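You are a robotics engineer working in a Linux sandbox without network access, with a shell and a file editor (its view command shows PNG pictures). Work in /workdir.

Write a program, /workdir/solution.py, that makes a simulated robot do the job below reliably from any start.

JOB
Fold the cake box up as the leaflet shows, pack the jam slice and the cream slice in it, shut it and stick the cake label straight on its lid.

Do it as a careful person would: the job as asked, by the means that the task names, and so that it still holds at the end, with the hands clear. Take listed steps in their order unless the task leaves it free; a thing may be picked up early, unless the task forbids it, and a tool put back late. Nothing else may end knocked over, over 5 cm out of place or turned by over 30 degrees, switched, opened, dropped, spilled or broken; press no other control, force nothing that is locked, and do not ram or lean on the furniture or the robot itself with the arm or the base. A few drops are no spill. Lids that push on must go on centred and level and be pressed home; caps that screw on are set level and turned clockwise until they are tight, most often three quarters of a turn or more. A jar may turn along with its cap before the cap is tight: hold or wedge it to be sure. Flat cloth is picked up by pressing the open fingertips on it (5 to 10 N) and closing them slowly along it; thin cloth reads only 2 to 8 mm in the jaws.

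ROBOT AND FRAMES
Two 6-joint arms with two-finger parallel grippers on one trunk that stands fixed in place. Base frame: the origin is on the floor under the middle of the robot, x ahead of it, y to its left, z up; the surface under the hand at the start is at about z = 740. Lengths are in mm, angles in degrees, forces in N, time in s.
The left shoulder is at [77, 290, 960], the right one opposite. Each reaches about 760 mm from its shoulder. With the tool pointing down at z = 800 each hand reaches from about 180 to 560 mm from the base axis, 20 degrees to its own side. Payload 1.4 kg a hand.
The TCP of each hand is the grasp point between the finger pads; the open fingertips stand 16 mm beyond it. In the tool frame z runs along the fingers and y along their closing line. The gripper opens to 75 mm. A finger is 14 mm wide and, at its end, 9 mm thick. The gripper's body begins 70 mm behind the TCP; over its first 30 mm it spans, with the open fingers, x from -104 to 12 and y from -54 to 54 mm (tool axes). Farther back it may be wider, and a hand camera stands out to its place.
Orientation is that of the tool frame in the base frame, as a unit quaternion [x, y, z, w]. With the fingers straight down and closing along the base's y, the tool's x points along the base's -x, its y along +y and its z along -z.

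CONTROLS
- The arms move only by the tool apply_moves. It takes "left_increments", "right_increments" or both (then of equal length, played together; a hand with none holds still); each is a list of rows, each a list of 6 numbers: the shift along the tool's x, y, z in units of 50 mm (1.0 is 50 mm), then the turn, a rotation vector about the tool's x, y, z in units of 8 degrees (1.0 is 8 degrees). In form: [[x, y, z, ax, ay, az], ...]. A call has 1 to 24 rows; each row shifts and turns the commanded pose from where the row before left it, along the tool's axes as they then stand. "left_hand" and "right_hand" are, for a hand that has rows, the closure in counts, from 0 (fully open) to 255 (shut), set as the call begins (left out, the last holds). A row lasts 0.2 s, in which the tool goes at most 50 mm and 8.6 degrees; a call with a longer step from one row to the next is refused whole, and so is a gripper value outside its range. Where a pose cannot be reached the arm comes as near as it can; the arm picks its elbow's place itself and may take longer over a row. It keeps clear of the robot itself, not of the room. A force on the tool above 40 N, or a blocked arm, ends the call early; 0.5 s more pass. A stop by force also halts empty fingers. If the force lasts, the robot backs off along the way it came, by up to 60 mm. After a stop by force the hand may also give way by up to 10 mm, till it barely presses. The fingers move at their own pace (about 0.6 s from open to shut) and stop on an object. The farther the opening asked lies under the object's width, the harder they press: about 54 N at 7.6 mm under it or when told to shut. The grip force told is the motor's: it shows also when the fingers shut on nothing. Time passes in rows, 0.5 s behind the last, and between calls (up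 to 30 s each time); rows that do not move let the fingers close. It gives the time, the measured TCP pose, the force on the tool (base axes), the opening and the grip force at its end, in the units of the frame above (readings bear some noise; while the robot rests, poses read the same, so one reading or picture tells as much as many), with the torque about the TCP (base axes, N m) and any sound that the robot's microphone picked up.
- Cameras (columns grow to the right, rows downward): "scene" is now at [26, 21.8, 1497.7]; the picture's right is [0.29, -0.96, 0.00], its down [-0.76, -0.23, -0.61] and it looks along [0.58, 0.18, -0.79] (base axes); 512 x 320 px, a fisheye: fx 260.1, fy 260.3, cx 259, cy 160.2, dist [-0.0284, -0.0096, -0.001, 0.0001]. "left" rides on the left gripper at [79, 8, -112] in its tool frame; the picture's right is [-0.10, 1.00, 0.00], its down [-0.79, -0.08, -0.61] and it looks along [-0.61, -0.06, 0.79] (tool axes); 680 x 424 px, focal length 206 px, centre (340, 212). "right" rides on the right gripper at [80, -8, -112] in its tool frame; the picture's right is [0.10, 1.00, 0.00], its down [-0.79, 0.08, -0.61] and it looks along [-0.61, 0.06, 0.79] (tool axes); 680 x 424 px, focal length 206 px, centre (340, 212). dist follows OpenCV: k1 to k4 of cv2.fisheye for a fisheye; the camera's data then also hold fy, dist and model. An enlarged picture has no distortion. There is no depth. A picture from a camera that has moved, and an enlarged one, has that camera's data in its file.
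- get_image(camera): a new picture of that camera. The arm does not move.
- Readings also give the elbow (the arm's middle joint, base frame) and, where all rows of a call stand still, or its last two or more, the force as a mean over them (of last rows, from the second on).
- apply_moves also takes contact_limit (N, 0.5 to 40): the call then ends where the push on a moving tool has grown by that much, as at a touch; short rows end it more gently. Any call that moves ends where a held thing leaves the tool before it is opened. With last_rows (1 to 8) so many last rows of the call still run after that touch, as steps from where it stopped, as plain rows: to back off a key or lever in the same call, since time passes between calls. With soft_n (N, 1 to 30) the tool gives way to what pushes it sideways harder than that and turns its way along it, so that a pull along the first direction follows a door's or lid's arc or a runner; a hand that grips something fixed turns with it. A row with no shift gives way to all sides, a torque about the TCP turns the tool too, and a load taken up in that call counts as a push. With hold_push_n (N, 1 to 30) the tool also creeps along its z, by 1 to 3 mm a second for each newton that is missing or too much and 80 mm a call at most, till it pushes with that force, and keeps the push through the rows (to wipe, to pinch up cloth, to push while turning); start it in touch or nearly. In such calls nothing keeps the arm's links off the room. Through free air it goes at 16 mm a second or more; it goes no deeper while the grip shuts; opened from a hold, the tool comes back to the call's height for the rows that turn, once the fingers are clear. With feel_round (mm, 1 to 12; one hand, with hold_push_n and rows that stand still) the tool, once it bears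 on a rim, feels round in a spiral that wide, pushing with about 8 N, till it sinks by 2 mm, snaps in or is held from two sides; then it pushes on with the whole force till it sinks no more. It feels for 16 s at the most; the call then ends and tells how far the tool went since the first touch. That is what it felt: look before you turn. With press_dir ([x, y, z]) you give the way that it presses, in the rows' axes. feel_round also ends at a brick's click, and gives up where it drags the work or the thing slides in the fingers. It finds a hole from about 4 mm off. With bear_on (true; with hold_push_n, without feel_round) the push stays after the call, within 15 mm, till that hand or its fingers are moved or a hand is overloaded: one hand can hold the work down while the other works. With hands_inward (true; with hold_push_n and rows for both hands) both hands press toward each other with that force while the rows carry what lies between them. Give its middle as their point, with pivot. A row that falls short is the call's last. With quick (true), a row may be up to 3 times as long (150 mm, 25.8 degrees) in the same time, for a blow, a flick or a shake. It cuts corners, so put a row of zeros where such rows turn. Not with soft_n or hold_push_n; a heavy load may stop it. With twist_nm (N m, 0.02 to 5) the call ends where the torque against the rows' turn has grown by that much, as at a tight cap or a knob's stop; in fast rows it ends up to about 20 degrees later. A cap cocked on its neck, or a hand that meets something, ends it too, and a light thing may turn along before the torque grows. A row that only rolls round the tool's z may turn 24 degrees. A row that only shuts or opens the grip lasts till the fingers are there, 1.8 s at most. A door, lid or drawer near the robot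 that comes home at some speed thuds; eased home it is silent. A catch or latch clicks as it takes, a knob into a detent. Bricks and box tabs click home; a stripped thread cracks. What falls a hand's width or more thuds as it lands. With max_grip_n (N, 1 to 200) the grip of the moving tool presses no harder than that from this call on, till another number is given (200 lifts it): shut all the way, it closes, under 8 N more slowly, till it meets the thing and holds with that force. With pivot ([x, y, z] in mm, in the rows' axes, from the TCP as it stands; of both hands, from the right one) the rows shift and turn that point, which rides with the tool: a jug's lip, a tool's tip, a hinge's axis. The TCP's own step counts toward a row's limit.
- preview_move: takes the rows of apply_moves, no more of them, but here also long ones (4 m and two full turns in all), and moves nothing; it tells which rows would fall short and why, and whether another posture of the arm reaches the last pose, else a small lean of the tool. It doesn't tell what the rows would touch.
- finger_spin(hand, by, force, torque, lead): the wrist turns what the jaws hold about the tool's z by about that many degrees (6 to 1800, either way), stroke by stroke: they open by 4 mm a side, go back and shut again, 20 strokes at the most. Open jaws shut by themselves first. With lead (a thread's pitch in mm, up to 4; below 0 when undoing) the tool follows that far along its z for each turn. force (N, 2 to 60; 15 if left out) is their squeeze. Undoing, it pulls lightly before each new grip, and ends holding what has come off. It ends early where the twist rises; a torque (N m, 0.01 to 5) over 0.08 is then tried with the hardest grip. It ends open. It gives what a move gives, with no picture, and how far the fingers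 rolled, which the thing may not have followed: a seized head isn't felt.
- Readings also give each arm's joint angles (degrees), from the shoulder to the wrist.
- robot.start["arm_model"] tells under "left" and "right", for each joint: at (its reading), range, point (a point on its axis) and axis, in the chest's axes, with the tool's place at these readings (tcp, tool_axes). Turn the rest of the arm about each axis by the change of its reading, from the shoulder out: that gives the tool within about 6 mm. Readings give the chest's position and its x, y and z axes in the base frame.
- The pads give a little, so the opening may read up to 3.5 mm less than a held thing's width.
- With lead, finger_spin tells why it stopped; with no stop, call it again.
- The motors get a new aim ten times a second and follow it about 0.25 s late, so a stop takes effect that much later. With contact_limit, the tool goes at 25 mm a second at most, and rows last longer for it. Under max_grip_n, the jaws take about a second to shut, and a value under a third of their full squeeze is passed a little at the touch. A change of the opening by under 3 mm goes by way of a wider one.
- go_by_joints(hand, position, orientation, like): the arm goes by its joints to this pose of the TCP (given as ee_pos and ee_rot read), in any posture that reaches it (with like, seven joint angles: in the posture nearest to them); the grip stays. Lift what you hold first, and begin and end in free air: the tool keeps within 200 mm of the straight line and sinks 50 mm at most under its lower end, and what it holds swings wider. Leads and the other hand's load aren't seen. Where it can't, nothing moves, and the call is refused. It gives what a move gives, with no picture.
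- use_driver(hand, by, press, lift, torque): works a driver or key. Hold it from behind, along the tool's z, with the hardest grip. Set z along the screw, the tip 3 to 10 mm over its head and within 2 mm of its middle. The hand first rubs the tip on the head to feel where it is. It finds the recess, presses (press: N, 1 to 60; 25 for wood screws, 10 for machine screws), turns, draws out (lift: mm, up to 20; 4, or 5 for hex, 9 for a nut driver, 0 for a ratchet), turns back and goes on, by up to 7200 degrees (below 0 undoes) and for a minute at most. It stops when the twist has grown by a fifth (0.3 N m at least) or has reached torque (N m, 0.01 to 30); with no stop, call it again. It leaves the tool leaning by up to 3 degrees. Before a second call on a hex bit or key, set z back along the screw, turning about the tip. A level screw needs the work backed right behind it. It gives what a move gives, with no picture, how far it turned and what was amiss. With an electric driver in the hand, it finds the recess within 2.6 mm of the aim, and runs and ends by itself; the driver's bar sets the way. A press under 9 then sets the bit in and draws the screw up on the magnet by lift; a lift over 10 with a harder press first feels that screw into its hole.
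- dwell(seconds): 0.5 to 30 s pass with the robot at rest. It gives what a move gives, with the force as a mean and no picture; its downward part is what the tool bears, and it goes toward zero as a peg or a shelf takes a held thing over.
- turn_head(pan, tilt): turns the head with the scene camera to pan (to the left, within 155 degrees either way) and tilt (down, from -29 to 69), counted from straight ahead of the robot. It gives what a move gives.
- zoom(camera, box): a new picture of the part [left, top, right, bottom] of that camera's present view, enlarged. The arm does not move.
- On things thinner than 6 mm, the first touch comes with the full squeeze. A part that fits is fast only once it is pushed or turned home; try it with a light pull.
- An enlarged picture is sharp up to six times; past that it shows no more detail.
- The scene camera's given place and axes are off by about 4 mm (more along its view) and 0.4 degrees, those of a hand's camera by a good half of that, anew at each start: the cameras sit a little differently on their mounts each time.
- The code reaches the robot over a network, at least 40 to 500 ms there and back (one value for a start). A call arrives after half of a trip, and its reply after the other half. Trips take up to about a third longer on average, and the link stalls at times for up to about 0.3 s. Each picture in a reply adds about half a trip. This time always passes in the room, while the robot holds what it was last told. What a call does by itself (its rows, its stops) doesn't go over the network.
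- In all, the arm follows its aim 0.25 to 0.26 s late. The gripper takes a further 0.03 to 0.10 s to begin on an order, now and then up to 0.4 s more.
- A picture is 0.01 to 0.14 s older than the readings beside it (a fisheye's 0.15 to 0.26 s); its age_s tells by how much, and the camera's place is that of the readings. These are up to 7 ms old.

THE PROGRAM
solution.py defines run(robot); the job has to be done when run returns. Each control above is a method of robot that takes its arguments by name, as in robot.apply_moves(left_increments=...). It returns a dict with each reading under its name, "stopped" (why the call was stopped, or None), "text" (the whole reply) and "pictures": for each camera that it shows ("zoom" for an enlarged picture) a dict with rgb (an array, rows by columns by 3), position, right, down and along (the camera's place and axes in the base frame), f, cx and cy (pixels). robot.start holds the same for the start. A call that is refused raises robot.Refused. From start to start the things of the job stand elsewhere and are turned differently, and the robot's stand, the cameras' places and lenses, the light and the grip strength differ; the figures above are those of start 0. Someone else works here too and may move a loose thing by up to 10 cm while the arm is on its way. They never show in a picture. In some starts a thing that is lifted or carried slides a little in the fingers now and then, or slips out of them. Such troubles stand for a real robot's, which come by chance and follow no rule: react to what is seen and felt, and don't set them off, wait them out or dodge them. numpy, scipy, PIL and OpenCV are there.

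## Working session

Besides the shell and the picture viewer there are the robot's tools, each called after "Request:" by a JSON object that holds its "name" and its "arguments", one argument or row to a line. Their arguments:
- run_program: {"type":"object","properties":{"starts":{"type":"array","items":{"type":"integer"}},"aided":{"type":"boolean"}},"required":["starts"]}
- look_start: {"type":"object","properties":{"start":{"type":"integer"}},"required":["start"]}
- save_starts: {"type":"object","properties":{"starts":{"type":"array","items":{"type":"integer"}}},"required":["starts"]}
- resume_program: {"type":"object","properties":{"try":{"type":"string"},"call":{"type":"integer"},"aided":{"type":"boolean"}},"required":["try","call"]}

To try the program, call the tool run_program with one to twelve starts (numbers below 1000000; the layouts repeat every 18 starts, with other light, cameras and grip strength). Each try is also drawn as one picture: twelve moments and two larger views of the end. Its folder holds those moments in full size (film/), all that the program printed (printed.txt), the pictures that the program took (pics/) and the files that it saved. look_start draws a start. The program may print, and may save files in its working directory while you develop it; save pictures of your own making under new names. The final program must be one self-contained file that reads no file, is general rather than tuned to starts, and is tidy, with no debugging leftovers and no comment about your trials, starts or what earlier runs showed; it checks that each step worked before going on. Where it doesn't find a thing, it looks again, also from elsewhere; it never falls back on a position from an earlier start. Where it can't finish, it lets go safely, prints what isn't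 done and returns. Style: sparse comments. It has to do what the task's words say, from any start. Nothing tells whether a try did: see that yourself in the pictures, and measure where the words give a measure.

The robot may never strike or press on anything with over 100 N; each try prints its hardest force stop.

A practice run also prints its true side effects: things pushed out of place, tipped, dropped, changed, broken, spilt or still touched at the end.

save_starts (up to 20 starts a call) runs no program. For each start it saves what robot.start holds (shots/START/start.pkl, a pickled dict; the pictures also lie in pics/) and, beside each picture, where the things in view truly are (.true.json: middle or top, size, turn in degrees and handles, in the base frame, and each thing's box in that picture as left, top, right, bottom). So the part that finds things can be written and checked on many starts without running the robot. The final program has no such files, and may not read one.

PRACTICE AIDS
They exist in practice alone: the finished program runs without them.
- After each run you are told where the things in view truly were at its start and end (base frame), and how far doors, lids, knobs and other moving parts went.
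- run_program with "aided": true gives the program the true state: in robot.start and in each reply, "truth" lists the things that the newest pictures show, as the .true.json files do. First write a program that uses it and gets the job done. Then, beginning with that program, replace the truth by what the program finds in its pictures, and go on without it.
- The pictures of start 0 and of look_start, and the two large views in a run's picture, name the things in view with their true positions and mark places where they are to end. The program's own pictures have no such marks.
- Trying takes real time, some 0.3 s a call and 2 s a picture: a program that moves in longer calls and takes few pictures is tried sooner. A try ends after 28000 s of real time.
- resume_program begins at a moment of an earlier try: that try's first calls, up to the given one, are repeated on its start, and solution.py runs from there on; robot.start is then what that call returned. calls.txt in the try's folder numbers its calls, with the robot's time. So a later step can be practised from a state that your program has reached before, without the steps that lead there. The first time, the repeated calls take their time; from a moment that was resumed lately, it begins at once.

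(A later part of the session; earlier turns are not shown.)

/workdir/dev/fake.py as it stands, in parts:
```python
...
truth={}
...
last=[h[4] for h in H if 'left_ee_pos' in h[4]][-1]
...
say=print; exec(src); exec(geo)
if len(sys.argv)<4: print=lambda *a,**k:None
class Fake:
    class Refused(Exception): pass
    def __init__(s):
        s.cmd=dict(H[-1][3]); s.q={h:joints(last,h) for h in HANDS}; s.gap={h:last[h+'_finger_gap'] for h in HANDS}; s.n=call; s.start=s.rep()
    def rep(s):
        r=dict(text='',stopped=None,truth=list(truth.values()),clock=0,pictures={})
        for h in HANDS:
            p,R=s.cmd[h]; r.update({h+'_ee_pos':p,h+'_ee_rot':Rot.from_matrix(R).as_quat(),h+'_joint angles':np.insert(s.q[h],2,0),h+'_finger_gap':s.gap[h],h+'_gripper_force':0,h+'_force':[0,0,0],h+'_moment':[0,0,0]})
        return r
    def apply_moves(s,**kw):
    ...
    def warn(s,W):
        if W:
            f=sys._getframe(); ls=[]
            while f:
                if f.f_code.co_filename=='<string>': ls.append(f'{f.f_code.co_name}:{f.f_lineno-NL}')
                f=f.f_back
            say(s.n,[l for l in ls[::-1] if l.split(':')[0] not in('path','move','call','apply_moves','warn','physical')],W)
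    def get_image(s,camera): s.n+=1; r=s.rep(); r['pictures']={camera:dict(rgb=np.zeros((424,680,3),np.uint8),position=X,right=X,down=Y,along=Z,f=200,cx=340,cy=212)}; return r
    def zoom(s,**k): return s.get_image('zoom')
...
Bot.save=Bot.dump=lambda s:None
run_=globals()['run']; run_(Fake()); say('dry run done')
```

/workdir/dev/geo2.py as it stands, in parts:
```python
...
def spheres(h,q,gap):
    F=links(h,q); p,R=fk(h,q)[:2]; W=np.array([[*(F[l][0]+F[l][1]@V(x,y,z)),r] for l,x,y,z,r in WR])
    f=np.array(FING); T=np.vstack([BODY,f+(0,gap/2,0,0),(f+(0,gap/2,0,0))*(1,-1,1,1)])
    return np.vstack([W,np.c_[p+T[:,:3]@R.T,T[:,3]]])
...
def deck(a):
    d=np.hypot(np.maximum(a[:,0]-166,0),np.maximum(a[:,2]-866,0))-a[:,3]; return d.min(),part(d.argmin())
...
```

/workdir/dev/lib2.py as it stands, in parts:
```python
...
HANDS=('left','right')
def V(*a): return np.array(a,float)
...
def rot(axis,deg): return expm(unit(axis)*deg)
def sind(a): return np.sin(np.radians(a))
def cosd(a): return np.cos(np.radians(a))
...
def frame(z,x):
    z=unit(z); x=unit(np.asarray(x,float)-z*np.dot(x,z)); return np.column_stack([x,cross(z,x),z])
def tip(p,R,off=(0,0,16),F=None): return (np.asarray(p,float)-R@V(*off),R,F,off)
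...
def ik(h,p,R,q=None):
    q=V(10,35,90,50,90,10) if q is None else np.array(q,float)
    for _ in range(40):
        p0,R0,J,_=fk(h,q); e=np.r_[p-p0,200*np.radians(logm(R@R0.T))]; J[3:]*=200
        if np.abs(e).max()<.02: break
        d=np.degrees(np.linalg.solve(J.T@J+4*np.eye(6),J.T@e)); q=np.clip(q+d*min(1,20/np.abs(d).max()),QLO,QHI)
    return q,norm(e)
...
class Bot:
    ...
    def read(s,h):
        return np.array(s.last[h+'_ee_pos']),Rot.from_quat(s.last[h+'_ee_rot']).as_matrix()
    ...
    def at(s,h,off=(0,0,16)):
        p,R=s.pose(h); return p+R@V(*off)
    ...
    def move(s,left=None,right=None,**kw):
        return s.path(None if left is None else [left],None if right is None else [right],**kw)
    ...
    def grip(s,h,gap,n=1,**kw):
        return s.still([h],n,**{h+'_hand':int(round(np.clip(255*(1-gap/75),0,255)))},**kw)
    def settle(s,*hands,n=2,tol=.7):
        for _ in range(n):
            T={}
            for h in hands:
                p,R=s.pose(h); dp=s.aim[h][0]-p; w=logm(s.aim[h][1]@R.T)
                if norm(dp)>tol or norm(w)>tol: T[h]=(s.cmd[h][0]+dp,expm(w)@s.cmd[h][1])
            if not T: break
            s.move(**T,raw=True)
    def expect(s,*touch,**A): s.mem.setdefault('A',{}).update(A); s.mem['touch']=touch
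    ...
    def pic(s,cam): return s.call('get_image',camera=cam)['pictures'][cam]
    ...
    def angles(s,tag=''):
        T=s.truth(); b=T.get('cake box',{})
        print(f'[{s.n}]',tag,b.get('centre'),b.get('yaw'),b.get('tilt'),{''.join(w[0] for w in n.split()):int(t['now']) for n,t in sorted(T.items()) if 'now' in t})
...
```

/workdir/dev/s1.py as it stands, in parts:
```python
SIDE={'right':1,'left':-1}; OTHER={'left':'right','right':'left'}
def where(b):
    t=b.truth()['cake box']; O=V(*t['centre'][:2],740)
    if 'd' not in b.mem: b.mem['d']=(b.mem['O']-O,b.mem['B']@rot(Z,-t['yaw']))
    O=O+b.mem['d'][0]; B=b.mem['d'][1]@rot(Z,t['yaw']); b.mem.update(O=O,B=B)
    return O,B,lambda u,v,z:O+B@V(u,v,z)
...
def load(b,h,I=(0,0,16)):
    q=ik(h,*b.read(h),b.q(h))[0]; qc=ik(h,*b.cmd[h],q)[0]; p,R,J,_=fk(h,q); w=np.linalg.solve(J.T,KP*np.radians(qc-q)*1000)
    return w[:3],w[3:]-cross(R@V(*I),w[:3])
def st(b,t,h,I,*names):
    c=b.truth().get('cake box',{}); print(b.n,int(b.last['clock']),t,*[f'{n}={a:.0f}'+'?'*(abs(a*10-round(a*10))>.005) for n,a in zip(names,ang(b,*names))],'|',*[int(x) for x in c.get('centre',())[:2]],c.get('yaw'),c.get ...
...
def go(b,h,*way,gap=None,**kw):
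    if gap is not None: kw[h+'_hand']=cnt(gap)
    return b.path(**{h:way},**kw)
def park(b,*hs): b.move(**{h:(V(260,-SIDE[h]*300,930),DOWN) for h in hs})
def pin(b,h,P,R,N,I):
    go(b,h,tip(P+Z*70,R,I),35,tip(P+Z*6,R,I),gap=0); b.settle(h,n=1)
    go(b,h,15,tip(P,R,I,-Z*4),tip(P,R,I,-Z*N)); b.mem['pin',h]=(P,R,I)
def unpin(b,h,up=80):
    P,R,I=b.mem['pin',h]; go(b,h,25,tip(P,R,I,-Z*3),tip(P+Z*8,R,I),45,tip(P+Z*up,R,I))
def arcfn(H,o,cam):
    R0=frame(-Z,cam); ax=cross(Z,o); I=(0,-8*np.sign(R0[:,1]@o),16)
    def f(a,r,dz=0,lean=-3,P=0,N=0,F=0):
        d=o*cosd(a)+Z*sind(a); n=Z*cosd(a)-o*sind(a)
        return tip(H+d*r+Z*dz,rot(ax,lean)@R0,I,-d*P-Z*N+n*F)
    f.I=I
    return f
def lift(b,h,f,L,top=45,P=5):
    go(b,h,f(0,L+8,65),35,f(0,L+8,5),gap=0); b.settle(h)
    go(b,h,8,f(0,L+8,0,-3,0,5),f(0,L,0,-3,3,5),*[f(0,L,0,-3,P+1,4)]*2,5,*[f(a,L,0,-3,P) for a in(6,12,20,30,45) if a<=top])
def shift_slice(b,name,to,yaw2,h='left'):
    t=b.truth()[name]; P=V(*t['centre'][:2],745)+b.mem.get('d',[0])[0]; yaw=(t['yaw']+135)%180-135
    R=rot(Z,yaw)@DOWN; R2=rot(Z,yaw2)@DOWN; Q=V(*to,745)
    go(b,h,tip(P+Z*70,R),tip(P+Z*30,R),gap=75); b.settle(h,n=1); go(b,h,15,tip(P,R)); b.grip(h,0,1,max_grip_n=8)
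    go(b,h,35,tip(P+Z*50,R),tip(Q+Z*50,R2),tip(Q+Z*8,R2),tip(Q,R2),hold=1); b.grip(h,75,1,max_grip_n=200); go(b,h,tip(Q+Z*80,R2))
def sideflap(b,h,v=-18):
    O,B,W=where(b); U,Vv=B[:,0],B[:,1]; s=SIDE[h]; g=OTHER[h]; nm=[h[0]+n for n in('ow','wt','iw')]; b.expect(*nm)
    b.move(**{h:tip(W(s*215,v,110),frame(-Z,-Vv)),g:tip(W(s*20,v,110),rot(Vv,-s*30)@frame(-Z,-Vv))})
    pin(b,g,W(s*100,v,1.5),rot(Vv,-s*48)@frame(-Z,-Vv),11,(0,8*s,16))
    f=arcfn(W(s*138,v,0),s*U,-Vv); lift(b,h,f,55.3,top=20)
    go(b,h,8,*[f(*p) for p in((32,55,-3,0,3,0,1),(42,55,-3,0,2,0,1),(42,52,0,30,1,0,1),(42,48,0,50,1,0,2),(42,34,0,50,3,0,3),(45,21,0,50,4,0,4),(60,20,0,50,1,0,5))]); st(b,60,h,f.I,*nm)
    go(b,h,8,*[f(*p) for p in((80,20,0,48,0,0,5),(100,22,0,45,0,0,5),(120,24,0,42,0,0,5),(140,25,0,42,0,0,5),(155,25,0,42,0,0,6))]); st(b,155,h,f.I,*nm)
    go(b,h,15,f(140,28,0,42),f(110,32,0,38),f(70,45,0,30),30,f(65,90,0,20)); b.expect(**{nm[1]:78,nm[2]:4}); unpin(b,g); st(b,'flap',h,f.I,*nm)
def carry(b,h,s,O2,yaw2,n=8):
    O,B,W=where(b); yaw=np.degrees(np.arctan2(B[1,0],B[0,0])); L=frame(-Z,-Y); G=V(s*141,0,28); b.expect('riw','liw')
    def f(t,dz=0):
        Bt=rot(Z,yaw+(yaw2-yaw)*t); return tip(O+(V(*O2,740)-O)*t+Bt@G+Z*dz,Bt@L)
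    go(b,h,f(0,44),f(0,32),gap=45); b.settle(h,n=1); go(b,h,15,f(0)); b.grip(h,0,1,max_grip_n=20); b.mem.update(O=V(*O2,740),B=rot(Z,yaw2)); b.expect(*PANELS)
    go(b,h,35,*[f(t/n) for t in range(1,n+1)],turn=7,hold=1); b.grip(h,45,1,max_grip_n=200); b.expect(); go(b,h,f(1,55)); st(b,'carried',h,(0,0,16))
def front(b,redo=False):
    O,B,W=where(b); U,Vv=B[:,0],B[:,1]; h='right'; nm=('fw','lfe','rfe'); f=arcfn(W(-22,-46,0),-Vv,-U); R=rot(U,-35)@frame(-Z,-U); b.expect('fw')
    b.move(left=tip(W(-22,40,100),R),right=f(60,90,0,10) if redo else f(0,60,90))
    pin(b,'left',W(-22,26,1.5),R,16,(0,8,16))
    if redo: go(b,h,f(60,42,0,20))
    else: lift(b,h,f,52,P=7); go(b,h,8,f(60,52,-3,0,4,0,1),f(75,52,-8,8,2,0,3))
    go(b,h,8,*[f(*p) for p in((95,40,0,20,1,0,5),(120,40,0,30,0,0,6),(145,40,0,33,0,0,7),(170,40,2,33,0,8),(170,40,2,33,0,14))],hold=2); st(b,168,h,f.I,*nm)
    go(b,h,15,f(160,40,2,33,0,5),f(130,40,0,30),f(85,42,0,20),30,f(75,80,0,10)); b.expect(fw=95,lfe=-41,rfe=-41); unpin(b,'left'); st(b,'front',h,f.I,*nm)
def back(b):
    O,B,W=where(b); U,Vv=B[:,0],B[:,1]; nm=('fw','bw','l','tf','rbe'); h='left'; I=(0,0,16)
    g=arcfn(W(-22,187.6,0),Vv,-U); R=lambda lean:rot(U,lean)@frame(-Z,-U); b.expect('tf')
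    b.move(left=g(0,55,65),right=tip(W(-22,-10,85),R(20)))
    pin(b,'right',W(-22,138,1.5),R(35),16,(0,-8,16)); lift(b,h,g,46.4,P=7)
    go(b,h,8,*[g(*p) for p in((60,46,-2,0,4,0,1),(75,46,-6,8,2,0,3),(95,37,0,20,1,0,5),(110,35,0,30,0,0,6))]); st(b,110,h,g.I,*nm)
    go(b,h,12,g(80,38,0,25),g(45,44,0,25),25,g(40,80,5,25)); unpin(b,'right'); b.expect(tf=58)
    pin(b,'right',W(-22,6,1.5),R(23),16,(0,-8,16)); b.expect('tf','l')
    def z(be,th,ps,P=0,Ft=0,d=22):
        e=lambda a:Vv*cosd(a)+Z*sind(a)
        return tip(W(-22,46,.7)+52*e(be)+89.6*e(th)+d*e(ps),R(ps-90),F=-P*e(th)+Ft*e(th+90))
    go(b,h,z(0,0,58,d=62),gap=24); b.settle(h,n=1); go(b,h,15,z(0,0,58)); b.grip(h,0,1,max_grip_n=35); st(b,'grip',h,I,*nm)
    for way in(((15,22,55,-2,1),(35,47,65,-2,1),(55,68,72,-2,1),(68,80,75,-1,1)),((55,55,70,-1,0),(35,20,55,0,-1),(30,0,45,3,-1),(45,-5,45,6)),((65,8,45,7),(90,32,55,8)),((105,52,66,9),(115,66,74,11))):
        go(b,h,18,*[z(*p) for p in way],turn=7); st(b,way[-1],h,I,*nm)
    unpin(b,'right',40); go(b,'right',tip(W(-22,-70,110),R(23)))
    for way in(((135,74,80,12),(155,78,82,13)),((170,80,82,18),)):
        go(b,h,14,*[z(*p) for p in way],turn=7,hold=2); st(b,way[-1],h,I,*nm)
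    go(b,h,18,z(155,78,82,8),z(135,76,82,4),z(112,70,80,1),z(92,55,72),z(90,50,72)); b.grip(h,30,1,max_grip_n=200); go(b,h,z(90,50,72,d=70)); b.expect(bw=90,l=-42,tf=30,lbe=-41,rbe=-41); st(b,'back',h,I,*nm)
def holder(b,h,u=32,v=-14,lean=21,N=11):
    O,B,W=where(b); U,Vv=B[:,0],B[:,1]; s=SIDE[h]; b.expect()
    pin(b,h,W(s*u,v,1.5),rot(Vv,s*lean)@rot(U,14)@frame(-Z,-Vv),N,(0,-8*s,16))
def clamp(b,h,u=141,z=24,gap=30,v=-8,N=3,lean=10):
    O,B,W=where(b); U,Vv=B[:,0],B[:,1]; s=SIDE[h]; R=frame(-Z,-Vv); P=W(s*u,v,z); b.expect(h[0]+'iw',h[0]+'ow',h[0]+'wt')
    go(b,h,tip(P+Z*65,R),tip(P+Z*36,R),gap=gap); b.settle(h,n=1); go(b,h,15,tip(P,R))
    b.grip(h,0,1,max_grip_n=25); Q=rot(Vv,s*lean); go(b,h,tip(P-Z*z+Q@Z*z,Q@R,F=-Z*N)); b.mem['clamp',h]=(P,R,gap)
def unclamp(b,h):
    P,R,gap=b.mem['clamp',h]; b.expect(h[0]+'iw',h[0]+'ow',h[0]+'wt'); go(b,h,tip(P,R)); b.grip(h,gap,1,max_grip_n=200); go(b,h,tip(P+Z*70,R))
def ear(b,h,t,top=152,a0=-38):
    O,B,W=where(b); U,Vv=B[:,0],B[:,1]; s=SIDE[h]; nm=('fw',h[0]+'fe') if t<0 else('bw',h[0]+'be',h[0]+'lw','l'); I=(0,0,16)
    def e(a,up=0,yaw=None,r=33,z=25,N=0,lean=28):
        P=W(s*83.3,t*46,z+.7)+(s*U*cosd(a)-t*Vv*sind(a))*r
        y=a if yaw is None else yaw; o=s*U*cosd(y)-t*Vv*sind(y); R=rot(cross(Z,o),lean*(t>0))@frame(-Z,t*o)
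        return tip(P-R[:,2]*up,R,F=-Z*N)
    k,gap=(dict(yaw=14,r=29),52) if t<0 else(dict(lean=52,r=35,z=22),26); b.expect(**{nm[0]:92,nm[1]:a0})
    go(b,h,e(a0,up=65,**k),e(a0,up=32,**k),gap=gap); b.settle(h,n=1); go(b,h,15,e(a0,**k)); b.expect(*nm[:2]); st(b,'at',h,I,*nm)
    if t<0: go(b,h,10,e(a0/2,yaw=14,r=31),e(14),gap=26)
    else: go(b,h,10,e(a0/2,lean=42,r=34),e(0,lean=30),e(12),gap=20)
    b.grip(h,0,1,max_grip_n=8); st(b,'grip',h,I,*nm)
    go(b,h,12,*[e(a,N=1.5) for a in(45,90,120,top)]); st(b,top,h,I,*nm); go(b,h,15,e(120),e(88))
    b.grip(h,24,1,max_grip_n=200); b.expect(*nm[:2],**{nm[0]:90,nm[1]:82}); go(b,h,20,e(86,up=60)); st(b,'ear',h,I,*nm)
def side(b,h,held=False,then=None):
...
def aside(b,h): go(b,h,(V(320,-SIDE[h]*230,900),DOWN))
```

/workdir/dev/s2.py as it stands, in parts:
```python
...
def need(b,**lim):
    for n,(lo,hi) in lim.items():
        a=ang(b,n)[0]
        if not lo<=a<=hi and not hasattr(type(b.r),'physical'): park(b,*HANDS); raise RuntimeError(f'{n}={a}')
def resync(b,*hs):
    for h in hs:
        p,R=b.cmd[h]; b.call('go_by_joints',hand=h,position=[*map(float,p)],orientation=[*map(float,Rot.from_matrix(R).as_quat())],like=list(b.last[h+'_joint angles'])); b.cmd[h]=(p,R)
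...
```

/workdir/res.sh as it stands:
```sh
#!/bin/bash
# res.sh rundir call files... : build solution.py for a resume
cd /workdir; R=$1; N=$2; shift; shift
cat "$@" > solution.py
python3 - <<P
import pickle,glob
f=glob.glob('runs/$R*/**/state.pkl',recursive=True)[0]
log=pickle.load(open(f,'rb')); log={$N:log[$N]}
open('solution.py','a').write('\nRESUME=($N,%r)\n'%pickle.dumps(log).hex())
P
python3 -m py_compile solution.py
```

```bash
cd /workdir
python3 - <<'E'
s=open('dev/s1.py').read()
s=s.replace("def carry(",'''def wing(b,h,v=152,top=161,r=34):
    O,B,W=where(b); U,Vv=B[:,0],B[:,1]; s=SIDE[h]; g=OTHER[h]; nm=(h[0]+'lw','l'); b.expect(nm[0]); R=rot(Vv,-s*35)@frame(-Z,-Vv); f=arcfn(W(s*77.3,v,0),s*U,-Vv)
    b.move(**{h:f(0,52,90),g:tip(W(-s*5,v-12,95),R)})
    pin(b,g,W(s*4,v-12,1.5),R,12,(0,8*s,16)); lift(b,h,f,44.1,P=5)
    go(b,h,8,*[f(*p) for p in((60,44,-3,0,3,0,1),(75,44,-8,8,1,0,2),(95,r,0,20,1,0,2),(120,r,0,30,0,0,2),(145,r,0,33,0,0,3),(top-3,r,2,33,0,3))]); st(b,top,h,f.I,*nm)
    N=3
    for _ in range(4):
        e=b.at(h,f.I)[2]-O[2]-1.5-r*sind(top)
        if e<1: break
        N+=1+.3*e; go(b,h,8,f(top-3,r,2,33,0,N),hold=1); st(b,N,h,f.I,*nm)
    go(b,h,15,f(130,r,0,30),f(85,r+3,0,20),30,f(75,75,0,10)); b.expect(**{nm[0]:90}); unpin(b,g); st(b,'wing',h,f.I,*nm)
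def carry(''')
s=s.replace("z(92,55,72),z(90,50,72)); b.grip(h,30,1,max_grip_n=200); go(b,h,z(90,50,72,d=70)); b.expect(bw=90,l=-42,tf=30,","z(92,50,85),z(90,25,110,4),z(90,12,130,7,-1),turn=7); st(b,'tuck',h,I,*nm)\n    go(b,h,18,z(90,30,120,4),z(90,55,115,1),z(90,62,120),turn=7); b.grip(h,30,1,max_grip_n=200); go(b,h,z(90,62,120,d=70)); b.expect(bw=90,l=-32,tf=58,")
s=s.replace("else(dict(lean=52,r=35,z=22),26)","else(dict(yaw=-12,lean=26,r=31),38)").replace("e(a0/2,lean=42,r=34),e(0,lean=30),e(12),gap=20)","e(a0/2,yaw=-6),e(0),e(12),gap=20)")
open('dev/s1.py','w').write(s)
E
cat > dev/s3.py <<'E'
def shut(b,h='right',u=-10,th0=58,t0=58,T=120,r=32):
    O,B,W=where(b); U,Vv=B[:,0],B[:,1]; s=SIDE[h]; I=(0,0,16); nm=('fw','bw','l','tf','llw','rlw'); e=lambda a:Vv*cosd(a)+Z*sind(a); H=W(s*u,46,52.7)
    tool=lambda lean,side=15:rot(U,lean)@rot(Vv,s*side)@frame(-Z,s*U); y=np.sign(tool(0)[:,1]@Vv)
    def push(th,t,G,lean,roll=0,P=0,N=0,off=0,up=0):
        return tip(H+89.6*e(th)+(r+roll)*e(th+t)-(.75+off)*e(th+t+90)+Z*up,tool(lean),(0,-y*(G/2+(8 if roll<0 else 0)),16),-P*e(th)-Z*N)
    def press(th,G,lean,N,up=0): return tip(H+(89.6-r)*e(th)-.75*e(th+90)+Z*up,tool(lean),(0,y*G/2,16),-Z*N)
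    b.expect('tf','l'); G=44
    go(b,h,push(th0,t0,G,5,-1,off=16,up=40),30,push(th0,t0,G,5,-1,off=16),gap=G); b.settle(h,n=1)
    for way in(((th0+2,t0+4,G,5,-1,2),(th0+6,85,G,0,-1,5)),((th0+12,105,G,-8,-1,7),(78,T,G,-8,0,9)),((92,T,G,-8,0,9),)):
        go(b,h,8,*[push(*p) for p in way],turn=5); st(b,way[-1][:2],h,I,*nm)
    G=2*r*cosd(T/2)+1.5; go(b,h,6,push(104,T,G,-8,0,7,1),push(112,T,G,-6,0,2,6),gap=G); st(b,'wedge',h,I,*nm); b.expect('tf','l','llw','rlw')
    for th in(125,138,148,157):
        go(b,h,8,press(th,G,min(th-T,30),6),turn=6); b.expect('tf','l','llw','rlw',l=th-90,tf=T); st(b,th,h,I,*nm)
    for th,lean,G in((158,20,42),(159,8,52),(161,0,60)):
        go(b,h,6,press(th,G,lean,5),gap=G,turn=5); st(b,(th,lean),h,I,*nm)
    b.expect('tf','l',l=88,tf=90)
    for th,N in((172,6),(180,7),(181,12)):
        go(b,h,6,press(th,G,-5,N),hold=2); st(b,(th,N),h,I,*nm)
    go(b,h,6,press(180,G,-5,0),press(180,G,-5,0,12),30,press(180,G,-5,0,70)); st(b,'shut',h,I,*nm)
E
cat > dev/e40.py <<'E'
def main(b):
    where(b); shift_slice(b,'jam slice',(330,360),0); sideflap(b,'left'); aside(b,'right'); carry(b,'left',-1,(365,0),-90); sideflap(b,'right'); resync(b,*HANDS)
    wing(b,'right'); wing(b,'left'); park(b,'left'); resync(b,*HANDS); need(b,llw=(78,105),rlw=(78,105)); carry(b,'right',1,(355,-70),0); resync(b,*HANDS); print('SIDEWAYS',b.n)
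    front(b); back(b); need(b,bw=(83,100)); park(b,'left'); resync(b,'left'); carry(b,'right',1,(370,0),-90); resync(b,'right'); print('BACK',b.n)
    clamp(b,'left'); ear(b,'right',-1); ear(b,'right',1); unclamp(b,'left'); resync(b,*HANDS); need(b,rfe=(65,95),rbe=(65,95))
    clamp(b,'right'); ear(b,'left',-1); ear(b,'left',1); resync(b,'left'); need(b,lfe=(65,95),lbe=(65,95))
    holder(b,'left'); side(b,'right',True); unpin(b,'left'); aside(b,'left'); resync(b,*HANDS); need(b,row=(85,95),riw=(80,100))
    holder(b,'right'); side(b,'left'); unpin(b,'right'); aside(b,'left'); resync(b,*HANDS); need(b,low=(85,95),liw=(80,100)); print('TRAY',b.n)
    park(b,'left'); shut(b); park(b,*HANDS); b.pic('scene'); b.angles()
E
./res.sh 035 26 dev/lib2.py dev/card.py dev/s1.py dev/s2.py dev/s3.py dev/e40.py; python3 dev/fake.py 035 26
```

```text
59 ['run:139', 'main:387', 'wing:217'] {'P right reach': (11, 0)}
60 ['run:139', 'main:387', 'wing:217'] {'right reach': (-12.8, 4, [18, 76, 14, 88, 91, 23])}
60 ['run:139', 'main:387', 'wing:218', 'pin:188', 'go:185'] {'P right reach': (13, 1)}
61 ['run:139', 'main:387', 'wing:218', 'pin:189', 'go:185'] {'P right reach': (13, 1)}
62 ['run:139', 'main:387', 'wing:218', 'lift:200', 'go:185'] {'P right reach': (9, 1)}
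63 ['run:139', 'main:387', 'wing:218', 'lift:200', 'go:185'] {'right reach': (-32.5, 0, [18, 77, 18, 87, 92, 23])}
63 ['run:139', 'main:387', 'wing:218', 'lift:201', 'go:185'] {'P right reach': (8, 8)}
64 ['run:139', 'main:387', 'wing:218', 'lift:201', 'go:185'] {'right reach': (-30.4, 17, [21, 85, 12, 83, 88, 26])}
64 ['run:139', 'main:387', 'wing:219', 'go:185'] {'P right reach': (1, 1)}
65 ['run:139', 'main:387', 'wing:219', 'go:185'] {'right reach': (-8.2, 1, [21, 80, 19, 80, 87, 26])}
67 ['run:139', 'main:387', 'wing:217'] {'P left reach': (11, 0)}
68 ['run:139', 'main:387', 'wing:217'] {'left reach': (-31.4, 4, [19, 72, 22, 83, 92, 18])}
68 ['run:139', 'main:387', 'wing:218', 'pin:188', 'go:185'] {'P left reach': (42, 1)}
69 ['run:139', 'main:387', 'wing:218', 'pin:189', 'go:185'] {'P left reach': (42, 1)}
70 ['run:139', 'main:387', 'wing:218', 'lift:200', 'go:185'] {'P left reach': (9, 1)}
71 ['run:139', 'main:387', 'wing:218', 'lift:200', 'go:185'] {'left reach': (-12.1, 2, [19, 92, 2, 88, 92, 18])}
71 ['run:139', 'main:387', 'wing:218', 'lift:201', 'go:185'] {'P left reach': (10, 8)}
72 ['run:139', 'main:387', 'wing:218', 'lift:201', 'go:185'] {'left reach': (-21.1, 18, [22, 82, 17, 79, 88, 21])}
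72 ['run:139', 'main:387', 'wing:219', 'go:185'] {'P left reach': (1, 1)}
73 ['run:139', 'main:387', 'wing:219', 'go:185'] {'left reach': (-12.2, 1, [22, 80, 19, 79, 87, 21])}
116 ['run:139', 'main:388', 'back:257', 'go:185'] {'P left reach': (174, 5), 'P arms': (-26, 5, 'arm2', 'body')}
117 ['run:139', 'main:388', 'back:257', 'go:185'] {'left reach': (-83.9, 15, [52, 76, 18, 88, 109, 55]), 'arms': (-32, 15, 'arm1', 'arm1')}
117 ['run:139', 'main:388', 'back:258', 'go:185'] {'P left reach': (345, 2), 'P arms': (-26, 0, 'arm1', 'arm1'), 'P left table': (-152, 1, 'body')}
118 ['run:139', 'main:388', 'back:258', 'go:185'] {'left reach': (-184.9, 5, [51, 64, 22, 87, 108, 54]), 'arms': (-20, 0, 'arm1', 'body')}
119 ['run:139', 'main:388', 'back:258', 'grip:112', 'still:110'] {'left reach': (-184.9, 0, [51, 64, 22, 87, 108, 54]), 'arms': (-8, 0, 'arm1', 'arm1')}
119 ['run:139', 'main:388', 'back:258', 'go:185'] {'P left reach': (198, 0), 'P arms': (1, 0, 'fing', 'body')}
120 ['run:139', 'main:388', 'back:258', 'go:185'] {'left reach': (-186.8, 1, [53, 59, 22, 83, 108, 55]), 'arms': (2, 0, 'arm1', 'arm1')}
120 ['run:139', 'main:388', 'park:186'] {'P left reach': (8, 0)}
121 ['run:139', 'main:388', 'park:186'] {'left reach': (-208.2, 0, [50, 57, 22, 88, 107, 52])}
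135 ['run:139', 'main:389', 'ear:276', 'go:185'] {'r>riw': (2, 'up29', 1)}
137 ['run:139', 'main:389', 'ear:279', 'go:185'] {'r>riw': (-1, 'up29', 0), 'r>rlw': (-6, 'up131', 1), 'r>l': (-6, 'up92', 2), 'r>tf': (-6, 'up114', 1)}
138 ['run:139', 'main:389', 'ear:279', 'go:185'] {'r>rlw': (-6, 'up131', 1), 'r>l': (-6, 'up92', 1), 'r>tf': (-5, 'up114', 1)}
140 ['run:139', 'main:389', 'ear:280', 'go:185'] {'r>tf': (-6, 'up92', 0), 'r>rlw': (0, 'up68', 0)}
141 ['run:139', 'main:389', 'ear:275', 'go:185'] {'r>rlw': (0, 'up32', 0)}
142 ['run:139', 'main:389', 'ear:275', 'go:185'] {'r>tf': (-4, 'up92', 0), 'r>l': (0, 'up72', 0), 'r>rlw': (-2, 'up80', 0)}
143 ['run:139', 'main:389', 'ear:277', 'go:185'] {'r>tf': (-4, 'up92', 1)}
145 ['run:139', 'main:389', 'ear:279', 'go:185'] {'r>rlw': (-2, 'up60', 2), 'r>tf': (-5, 'up114', 3), 'r>l': (-2, 'up21', 3)}
146 ['run:139', 'main:389', 'ear:279', 'go:185'] {'r>l': (0, 'up21', 0), 'r>tf': (-5, 'up92', 0), 'r>rlw': (-2, 'up60', 0)}
160 ['run:139', 'main:390', 'ear:276', 'go:185'] {'l>liw': (2, 'up29', 1)}
162 ['run:139', 'main:390', 'ear:279', 'go:185'] {'l>liw': (-1, 'up29', 0), 'l>llw': (-6, 'up131', 1), 'l>l': (-6, 'up92', 2), 'l>tf': (-6, 'up114', 1)}
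163 ['run:139', 'main:390', 'ear:279', 'go:185'] {'l>llw': (-6, 'up131', 1), 'l>l': (-6, 'up92', 1), 'l>tf': (-5, 'up114', 1)}
165 ['run:139', 'main:390', 'ear:280', 'go:185'] {'l>tf': (-6, 'up92', 0), 'l>llw': (0, 'up68', 0)}
166 ['run:139', 'main:390', 'ear:275', 'go:185'] {'l>llw': (0, 'up32', 0)}
167 ['run:139', 'main:390', 'ear:275', 'go:185'] {'l>tf': (-4, 'up92', 0), 'l>l': (0, 'up72', 0), 'l>llw': (-2, 'up80', 0)}
168 ['run:139', 'main:390', 'ear:277', 'go:185'] {'l>tf': (-4, 'up92', 1)}
170 ['run:139', 'main:390', 'ear:279', 'go:185'] {'l>llw': (-2, 'up60', 2), 'l>tf': (-5, 'up114', 3), 'l>l': (-2, 'up21', 3)}
171 ['run:139', 'main:390', 'ear:279', 'go:185'] {'l>l': (0, 'up21', 0), 'l>tf': (-5, 'up92', 0), 'l>llw': (-2, 'up60', 0)}
175 ['run:139', 'main:391', 'holder:261', 'pin:188', 'go:185'] {'l>llw': (-6, 'up92', 1)}
176 ['run:139', 'main:391', 'holder:261', 'pin:189', 'go:185'] {'l>llw': (-6, 'up92', 0)}
177 ['run:139', 'main:391', 'side:289', 'go:185'] {'r>rlw': (-6, 'up92', 1), 'r>tf': (-6, 'up114', 2)}
178 ['run:139', 'main:391', 'side:289', 'go:185'] {'r>tf': (-5, 'up114', 0), 'r>rlw': (-5, 'up92', 1), 'r>l': (-5, 'up92', 1)}
180 ['run:139', 'main:391', 'side:290', 'go:185'] {'r>tf': (-5, 'up114', 0), 'r>rlw': (-2, 'up72', 0)}
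182 ['run:139', 'main:391', 'side:292', 'go:185'] {'r>rlw': (-3, 'up92', 0)}
183 ['run:139', 'main:391', 'side:294', 'go:185'] {'r>rlw': (-2, 'up92', 0)}
184 ['run:139', 'main:391', 'side:295', 'go:185'] {'P arms': (2, 0, 'arm1', 'arm1'), 'r>tf': (0, 'up92', 1)}
186 ['run:139', 'main:391', 'side:296', 'go:185'] {'r>rlw': (1, 'up92', 2)}
187 ['run:139', 'main:391', 'side:298', 'go:185'] {'r>rlw': (-1, 'up92', 0)}
188 ['run:139', 'main:391', 'side:298', 'go:185'] {'r>rlw': (-5, 'up92', 0)}
189 ['run:139', 'main:391', 'side:298', 'go:185'] {'r>rlw': (-2, 'up92', 0)}
190 ['run:139', 'main:391', 'side:301', 'go:185'] {'r>rlw': (-2, 'up92', 0)}
192 ['run:139', 'main:391', 'side:302', 'go:185'] {'r>rlw': (0, 'up92', 0)}
193 ['run:139', 'main:391', 'side:302', 'go:185'] {'r>rlw': (0, 'up92', 0)}
194 ['run:139', 'main:391', 'side:301', 'go:185'] {'r>rlw': (-2, 'up92', 0)}
196 ['run:139', 'main:391', 'side:302', 'go:185'] {'r>rlw': (0, 'up92', 0)}
197 ['run:139', 'main:391', 'side:302', 'go:185'] {'r>rlw': (0, 'up92', 0)}
198 ['run:139', 'main:391', 'side:301', 'go:185'] {'r>rlw': (-2, 'up92', 0)}
200 ['run:139', 'main:391', 'side:302', 'go:185'] {'r>rlw': (0, 'up92', 0)}
201 ['run:139', 'main:391', 'side:302', 'go:185'] {'r>rlw': (0, 'up92', 0)}
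203 ['run:139', 'main:391', 'side:303', 'go:185'] {'r>rlw': (0, 'up92', 0), 'r>tf': (0, 'up92', 1)}
204 ['run:139', 'main:391', 'unpin:191', 'go:185'] {'l>llw': (-6, 'up92', 0)}
208 ['run:139', 'main:392', 'holder:261', 'pin:188', 'go:185'] {'r>rlw': (-6, 'up92', 1)}
209 ['run:139', 'main:392', 'holder:261', 'pin:189', 'go:185'] {'r>rlw': (-6, 'up92', 0)}
213 ['run:139', 'main:392', 'side:289', 'go:185'] {'l>llw': (1, 'up92', 1), 'l>tf': (-4, 'up92', 3)}
214 ['run:139', 'main:392', 'side:289', 'go:185'] {'l>tf': (0, 'up92', 0), 'l>llw': (-2, 'up84', 1)}
216 ['run:139', 'main:392', 'side:290', 'go:185'] {'l>llw': (2, 'up68', 0)}
218 ['run:139', 'main:392', 'side:292', 'go:185'] {'l>llw': (-3, 'up92', 0)}
219 ['run:139', 'main:392', 'side:294', 'go:185'] {'l>llw': (-2, 'up92', 0)}
220 ['run:139', 'main:392', 'side:295', 'go:185'] {'P arms': (2, 0, 'arm1', 'arm1'), 'l>tf': (0, 'up92', 1)}
222 ['run:139', 'main:392', 'side:296', 'go:185'] {'l>llw': (1, 'up92', 2)}
223 ['run:139', 'main:392', 'side:298', 'go:185'] {'l>llw': (-1, 'up92', 0)}
224 ['run:139', 'main:392', 'side:298', 'go:185'] {'l>llw': (-5, 'up92', 0)}
225 ['run:139', 'main:392', 'side:298', 'go:185'] {'l>llw': (-2, 'up92', 0)}
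226 ['run:139', 'main:392', 'side:301', 'go:185'] {'l>llw': (-2, 'up92', 0)}
228 ['run:139', 'main:392', 'side:302', 'go:185'] {'l>llw': (0, 'up92', 0)}
229 ['run:139', 'main:392', 'side:302', 'go:185'] {'l>llw': (0, 'up92', 0)}
230 ['run:139', 'main:392', 'side:301', 'go:185'] {'l>llw': (-2, 'up92', 0)}
232 ['run:139', 'main:392', 'side:302', 'go:185'] {'l>llw': (0, 'up92', 0)}
233 ['run:139', 'main:392', 'side:302', 'go:185'] {'l>llw': (0, 'up92', 0)}
234 ['run:139', 'main:392', 'side:301', 'go:185'] {'l>llw': (-2, 'up92', 0)}
236 ['run:139', 'main:392', 'side:302', 'go:185'] {'l>llw': (0, 'up92', 0)}
237 ['run:139', 'main:392', 'side:302', 'go:185'] {'l>llw': (0, 'up92', 0)}
239 ['run:139', 'main:392', 'side:303', 'go:185'] {'l>llw': (0, 'up92', 0), 'l>tf': (0, 'up92', 1)}
240 ['run:139', 'main:392', 'unpin:191', 'go:185'] {'r>rlw': (-6, 'up92', 0)}
245 ['run:139', 'main:393', 'shut:373', 'go:185'] {'P right reach': (18, 1)}
246 ['run:139', 'main:393', 'shut:373', 'go:185'] {'right reach': (-16.4, 12, [35, 63, 22, 83, 80, -49])}
247 ['run:139', 'main:393', 'shut:375', 'go:185'] {'right reach': (-400.6, 2, [36, 118, 2, 88, 80, -48])}
247 ['run:139', 'main:393', 'shut:375', 'go:185'] {'P right reach': (359, 1), 'P right table': (-153, 0, 'body')}
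248 ['run:139', 'main:393', 'shut:375', 'go:185'] {'right reach': (-359.4, 0, [37, 118, 2, 88, 76, -47])}
248 ['run:139', 'main:393', 'shut:375', 'go:185'] {'P right reach': (350, 0), 'P right table': (-153, 0, 'body')}
249 ['run:139', 'main:393', 'shut:375', 'go:185'] {'right reach': (-333.5, 0, [39, 118, 2, 88, 75, -46])}
249 ['run:139', 'main:393', 'shut:376', 'go:185'] {'P right reach': (334, 1), 'P right table': (-154, 0, 'body')}
250 ['run:139', 'main:393', 'shut:376', 'go:185'] {'right reach': (-330.7, 0, [39, 118, 2, 88, 76, -46])}
250 ['run:139', 'main:393', 'shut:378', 'go:185'] {'P right reach': (333, 0), 'P right table': (-156, 0, 'body')}
251 ['run:139', 'main:393', 'shut:378', 'go:185'] {'right reach': (-319.4, 0, [43, 118, 2, 88, 79, -42])}
251 ['run:139', 'main:393', 'shut:378', 'go:185'] {'P right reach': (331, 0), 'P right table': (-157, 0, 'body')}
252 ['run:139', 'main:393', 'shut:378', 'go:185'] {'right reach': (-318.2, 0, [48, 118, 2, 88, 88, -37]), 'right deck': (10, 2, 'arm0')}
252 ['run:139', 'main:393', 'shut:378', 'go:185'] {'P right reach': (324, 0), 'P right table': (-157, 0, 'body'), 'P right deck': (-4, 0, 'arm0')}
253 ['run:139', 'main:393', 'shut:378', 'go:185'] {'right reach': (-312.5, 0, [54, 118, 2, 88, 99, -34]), 'right deck': (-7, 2, 'arm0')}
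253 ['run:139', 'main:393', 'shut:378', 'go:185'] {'P right reach': (315, 0), 'P right table': (-156, 0, 'body'), 'P right deck': (-11, 0, 'arm0'), 'r>base': (-1, 'up140', 0), 'r>fw': (0, 'up140', 0)}
254 ['run:139', 'main:393', 'shut:378', 'go:185'] {'right reach': (-302.3, 0, [58, 118, 2, 88, 106, -33]), 'right deck': (-13, 1, 'arm0')}
254 ['run:139', 'main:393', 'shut:380', 'go:185'] {'P right reach': (310, 0), 'P right table': (-157, 0, 'body'), 'P right deck': (-4, 0, 'arm0')}
255 ['run:139', 'main:393', 'shut:380', 'go:185'] {'right reach': (-298.0, 0, [57, 118, 2, 88, 105, -34]), 'right deck': (-9, 0, 'arm0')}
255 ['run:139', 'main:393', 'shut:380', 'go:185'] {'P right reach': (306, 0), 'P right table': (-157, 0, 'body')}
256 ['run:139', 'main:393', 'shut:380', 'go:185'] {'right reach': (-297.2, 0, [54, 118, 2, 88, 96, -34]), 'right deck': (2, 0, 'arm0')}
256 ['run:139', 'main:393', 'shut:380', 'go:185'] {'P right reach': (300, 0), 'P right table': (-156, 0, 'body')}
257 ['run:139', 'main:393', 'shut:380', 'go:185'] {'right reach': (-291.4, 0, [50, 118, 2, 88, 86, -35])}
257 ['run:139', 'main:393', 'shut:383', 'go:185'] {'P right reach': (288, 0), 'P right table': (-156, 0, 'body')}
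258 ['run:139', 'main:393', 'shut:383', 'go:185'] {'right reach': (-280.9, 0, [48, 118, 2, 88, 80, -37])}
258 ['run:139', 'main:393', 'shut:383', 'go:185'] {'P right reach': (280, 0), 'P right table': (-156, 0, 'body')}
259 ['run:139', 'main:393', 'shut:383', 'go:185'] {'right reach': (-268.7, 0, [47, 118, 2, 88, 78, -37])}
259 ['run:139', 'main:393', 'shut:383', 'go:185'] {'P right reach': (279, 0), 'P right table': (-156, 0, 'body')}
260 ['run:139', 'main:393', 'shut:383', 'go:185'] {'right reach': (-260.5, 0, [47, 118, 2, 88, 77, -37])}
260 ['run:139', 'main:393', 'shut:384', 'go:185'] {'P right reach': (343, 2), 'P right table': (-156, 0, 'body')}
261 ['run:139', 'main:393', 'shut:384', 'go:185'] {'right reach': (-343.1, 10, [47, 118, 2, 88, 78, -36])}
261 ['run:139', 'main:393', 'park:186'] {'P right reach': (397, 0), 'P right table': (-157, 0, 'body'), 'P right feeder': (5, 0, 'arm0')}
262 ['run:139', 'main:393', 'park:186'] {'right reach': (-400.4, 10, [7, 118, 2, 88, 92, 8])}
dry run done
```

```bash
cd /workdir; python3 - <<'E'
s=open('dev/fake.py').read()
old=s[s.index("            say(s.n,[l for l in ls"):s.index("    def get_image")]
new='''            ls=[l for l in ls[::-1] if l.split(':')[0] not in('path','move','call','apply_moves','warn','physical','run','go','grip','still','pin','unpin')]
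            D=ALL.setdefault((ls[0],ls[1].split(':')[0] if len(ls)>1 else ''),{}); ln=ls[1].split(':')[1] if len(ls)>1 else ''
            for k,v in W.items():
                if k.startswith('P ') and 'reach' in k: v=(-v[0],)+v[1:]
                if k not in D or v[0]<D[k][0]: D[k]=(*v,'L'+ln)
'''
s=s.replace(old,new).replace("class Fake:","ALL={}\nclass Fake:")
s=s.replace("say('dry run done')","[say(*k,'|',*[a+' '+','.join(map(str,b)).replace(' ','')+';' for a,b in v.items()]) for k,v in ALL.items()]; say('dry run done')")
open('dev/fake.py','w').write(s)
E
tail -5 dev/fake.py; python3 - <<'E'
import os; os.chdir('/workdir')
exec(open('dev/lib2.py').read()); exec(open('dev/geo2.py').read())
def ok(h,p,R):
    best=-99
    for q0 in (None,V(10,30,120,0,30,0),V(-20,60,80,-30,20,60),V(30,50,110,-20,150,-60)):
        q,e=ik(h,p,R,q0)
        if e<.5: best=max(best,min(np.minimum(q-QLO,QHI-q).min(),deck(spheres(h,q,10))[0]))
    return int(best)
print('right, label pinch z=815; rows: lean away; closing axis along x')
for x,y in((300,-300),(300,-500),(420,-350),(520,-300),(520,-500),(360,-30)):
    print((x,y),[ (l,ok('right',V(x,y,815),rot(Y,-l)@frame(-Z,-Y))) for l in(20,30,40,50,60,70,80)])
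print('side pinch, closing axis vertical, camera toward robot / away; tool z azimuth')
for x,y in((300,-300),(300,-500),(420,-350),(520,-300),(520,-500),(360,-30)):
    for c in(1,-1):
        print((x,y),c,[(az,ok('right',V(x,y,815),frame(V(cosd(az),sind(az),-.18),c*V(-sind(az),cosd(az),0)))) for az in(0,20,45,70,90,110)])
E
```

```text
def _j(s,r): _i(s,r); BOT.append(s)
Bot.__init__=_j
Bot.settle=lambda *a,**k:None
Bot.save=Bot.dump=lambda s:None
run_=globals()['run']; run_(Fake()); [say(*k,'|',*[a+' '+','.join(map(str,b)).replace(' ','')+';' for a,b in v.items()]) for k,v in ALL.items()]; say('dry run done')
right, label pinch z=815; rows: lean away; closing axis along x
(300, -300) [(20, 18), (30, 9), (40, -99), (50, -99), (60, -99), (70, -99), (80, -99)]
(300, -500) [(20, -99), (30, -99), (40, -99), (50, -99), (60, -99), (70, -99), (80, -99)]
(420, -350) [(20, 26), (30, 26), (40, 24), (50, 16), (60, 11), (70, -99), (80, -99)]
(520, -300) [(20, 33), (30, 33), (40, 33), (50, 32), (60, 31), (70, 11), (80, -99)]
(520, -500) [(20, 8), (30, 8), (40, 9), (50, 11), (60, 14), (70, 18), (80, 1)]
(360, -30) [(20, 56), (30, 63), (40, 54), (50, 45), (60, 32), (70, 16), (80, -26)]
side pinch, closing axis vertical, camera toward robot / away; tool z azimuth
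(300, -300) 1 [(0, -99), (20, -99), (45, -8), (70, 0), (90, -99), (110, -99)]
(300, -300) -1 [(0, -99), (20, -99), (45, -99), (70, -99), (90, 7), (110, -99)]
(300, -500) 1 [(0, -31), (20, -34), (45, -99), (70, -99), (90, -99), (110, -99)]
(300, -500) -1 [(0, -99), (20, -99), (45, -99), (70, -99), (90, -99), (110, -99)]
(420, -350) 1 [(0, -99), (20, -99), (45, 11), (70, 0), (90, -99), (110, -99)]
(420, -350) -1 [(0, -99), (20, -99), (45, -99), (70, -99), (90, -99), (110, -99)]
(520, -300) 1 [(0, -99), (20, 3), (45, 23), (70, 8), (90, -99), (110, -99)]
(520, -300) -1 [(0, -99), (20, -99), (45, 9), (70, -99), (90, -99), (110, -99)]
(520, -500) 1 [(0, 13), (20, 26), (45, 8), (70, -99), (90, -99), (110, -99)]
(520, -500) -1 [(0, 1), (20, 13), (45, -99), (70, -99), (90, -99), (110, -99)]
(360, -30) 1 [(0, -99), (20, -99), (45, -99), (70, -99), (90, 17), (110, 8)]
(360, -30) -1 [(0, -25), (20, -99), (45, -99), (70, -99), (90, 4), (110, -99)]
```

```bash
cd /workdir; python3 - <<'E'
import json,glob
for s in range(18):
    T={}
    for f in glob.glob(f'shots/{s}/pics/*.true.json'):
        d=json.load(open(f)); d=d if isinstance(d,list) else d.get('things',d)
        for t in d: T[t['name']]=t
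    if s==3: print(T['cake label'],T.get('label feeder'),[k for k in T if 'cake box' not in k])
    print(s,*[(n[:3],[int(x) for x in T[n]['centre'][:2]],int(T[n]['yaw'])) for n in('cake box','jam slice','cream slice','cake label') if n in T])
E
ls pics | head -40
```

```text
0 ('cak', [426, -38], -120) ('jam', [343, 174], -146) ('cre', [386, 272], -6) ('cak', [473, -425], -106)
1 ('cak', [476, -134], -90) ('jam', [411, 244], 110) ('cre', [523, 289], -120) ('cak', [497, -486], -68)
2 ('cak', [313, -47], -83) ('jam', [420, 278], -59) ('cre', [436, 150], 60) ('cak', [436, -386], -119)
{'name': 'cake label', 'centre': [468.0, -371.0, 815.0], 'size': [48.0, 70.0, 0.0], 'yaw': -108.0, 'tilt': 0, 'foot_top_z': [815.0, 816.0], 'box': [117, 243, 149, 268]} None ['jam slice', 'cream slice', 'cake label']
3 ('cak', [407, -41], -89) ('jam', [354, 199], -63) ('cre', [621, 228], -139) ('cak', [468, -371], -108)
4 ('cak', [460, 22], -63) ('jam', [529, 290], -35) ('cre', [421, 293], 67) ('cak', [502, -325], -66)
5 ('cak', [320, -40], -117) ('jam', [238, 159], -88) ('cre', [375, 386], 69) ('cak', [353, -340], -98)
6 ('cak', [459, -125], -57) ('jam', [643, 74], -158) ('cre', [425, 264], 128) ('cak', [480, -500], -75)
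7 ('cak', [379, -127], 55) ('jam', [387, 147], -86) ('cre', [286, 151], -1) ('cak', [322, -426], -68)
8 ('cak', [346, -60], -92) ('jam', [418, 227], 145) ('cre', [318, 160], 158) ('cak', [471, -385], -67)
9 ('cak', [426, -101], -87) ('jam', [325, 173], 31) ('cre', [491, 178], 36) ('cak', [411, -347], -123)
10 ('cak', [427, -31], -57) ('jam', [444, 286], -169) ('cre', [578, 171], -43) ('cak', [336, -307], -120)
11 ('cak', [463, -60], 103) ('jam', [464, 190], -115) ('cre', [286, 113], 99) ('cak', [452, -402], -86)
12 ('cak', [348, -58], -117) ('jam', [409, 214], -17) ('cre', [520, 174], 35) ('cak', [346, -393], -117)
13 ('cak', [466, -9], -108) ('jam', [516, 182], 4) ('cre', [400, 182], 41) ('cak', [414, -450], -68)
14 ('cak', [442, 21], -96) ('jam', [642, 169], 116) ('cre', [507, 240], -115) ('cak', [553, -289], -89)
15 ('cak', [453, -2], -122) ('jam', [392, 184], -40) ('cre', [605, 166], -84) ('cak', [537, -475], -76)
16 ('cak', [403, 99], -80) ('jam', [377, 354], 61) ('cre', [541, 383], 16) ('cak', [378, -337], -83)
17 ('cak', [383, -158], -83) ('jam', [549, 160], 99) ('cre', [303, 168], 44) ('cak', [427, -468], -89)
all_scene.png
m.png
rect.png
z.png
```

```bash
cd /workdir; cat > dev/e41.py <<'E'
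def main(b):
    where(b); h='right'; t=b.truth()['cake label']; P=V(*t['centre'])+b.mem['d'][0]; L=rot(Z,t['yaw']); A,F=L[:,0],L[:,1]; R=frame(-Z,-F)
    def look(tag):
        c=b.pic(h); z=b.zoom(h,c,b.read(h)[0]+b.read(h)[1]@V(-15,0,16),90); t=b.truth().get('cake label'); print(b.n,tag,b.last[h+'_finger_gap'],b.last[h+'_gripper_force'],b.at(h),t and {k:v for k,v in t.items() if k not in('name','box')})
    go(b,h,tip(P-F*60+Z*60,R),tip(P-F*75+Z*5,R),gap=64); look('front')
    go(b,h,tip(P-F*60+Z*25,R),tip(P-F*24+Z*25,R)); b.settle(h); go(b,h,10,tip(P-F*24-Z*6,R)); b.settle(h); look('at')
    b.grip(h,46,2,max_grip_n=3); look('46')
    b.grip(h,40,2,max_grip_n=3); look('40')
    go(b,h,8,tip(P-F*24+Z*8,R)); look('up')
    go(b,h,8,tip(P-F*24+Z*50,R)); look('up50')
    c=b.pic('scene'); b.zoom('scene',c,P,45)
E
./res.sh 035 26 dev/lib2.py dev/card.py dev/s1.py dev/s2.py dev/e41.py; python3 dev/fake.py 035 26; cat v.sh
```

```text
#!/bin/bash
# v.sh n cols width [head lines]: montage of last n pictures of the last run
cd /workdir; R=$(ls -d runs/*|tail -1); head -${4:-0} $R/printed.txt; python3 mont.py m $2 $3 $(ls $R/pics/*.png | tail -$1); date +%TTraceback (most recent call last):
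  File "/workdir/dev/fake.py", line 90, in <module>
    run_=globals()['run']; run_(Fake()); [say(*k,'|',*[a+' '+','.join(map(str,b)).replace(' ','')+';' for a,b in v.items()]) for k,v in ALL.items()]; say('dry run done')
                           ~~~~^^^^^^^^
  File "<string>", line 139, in run
  File "<string>", line 367, in main
KeyError: 'd'
```

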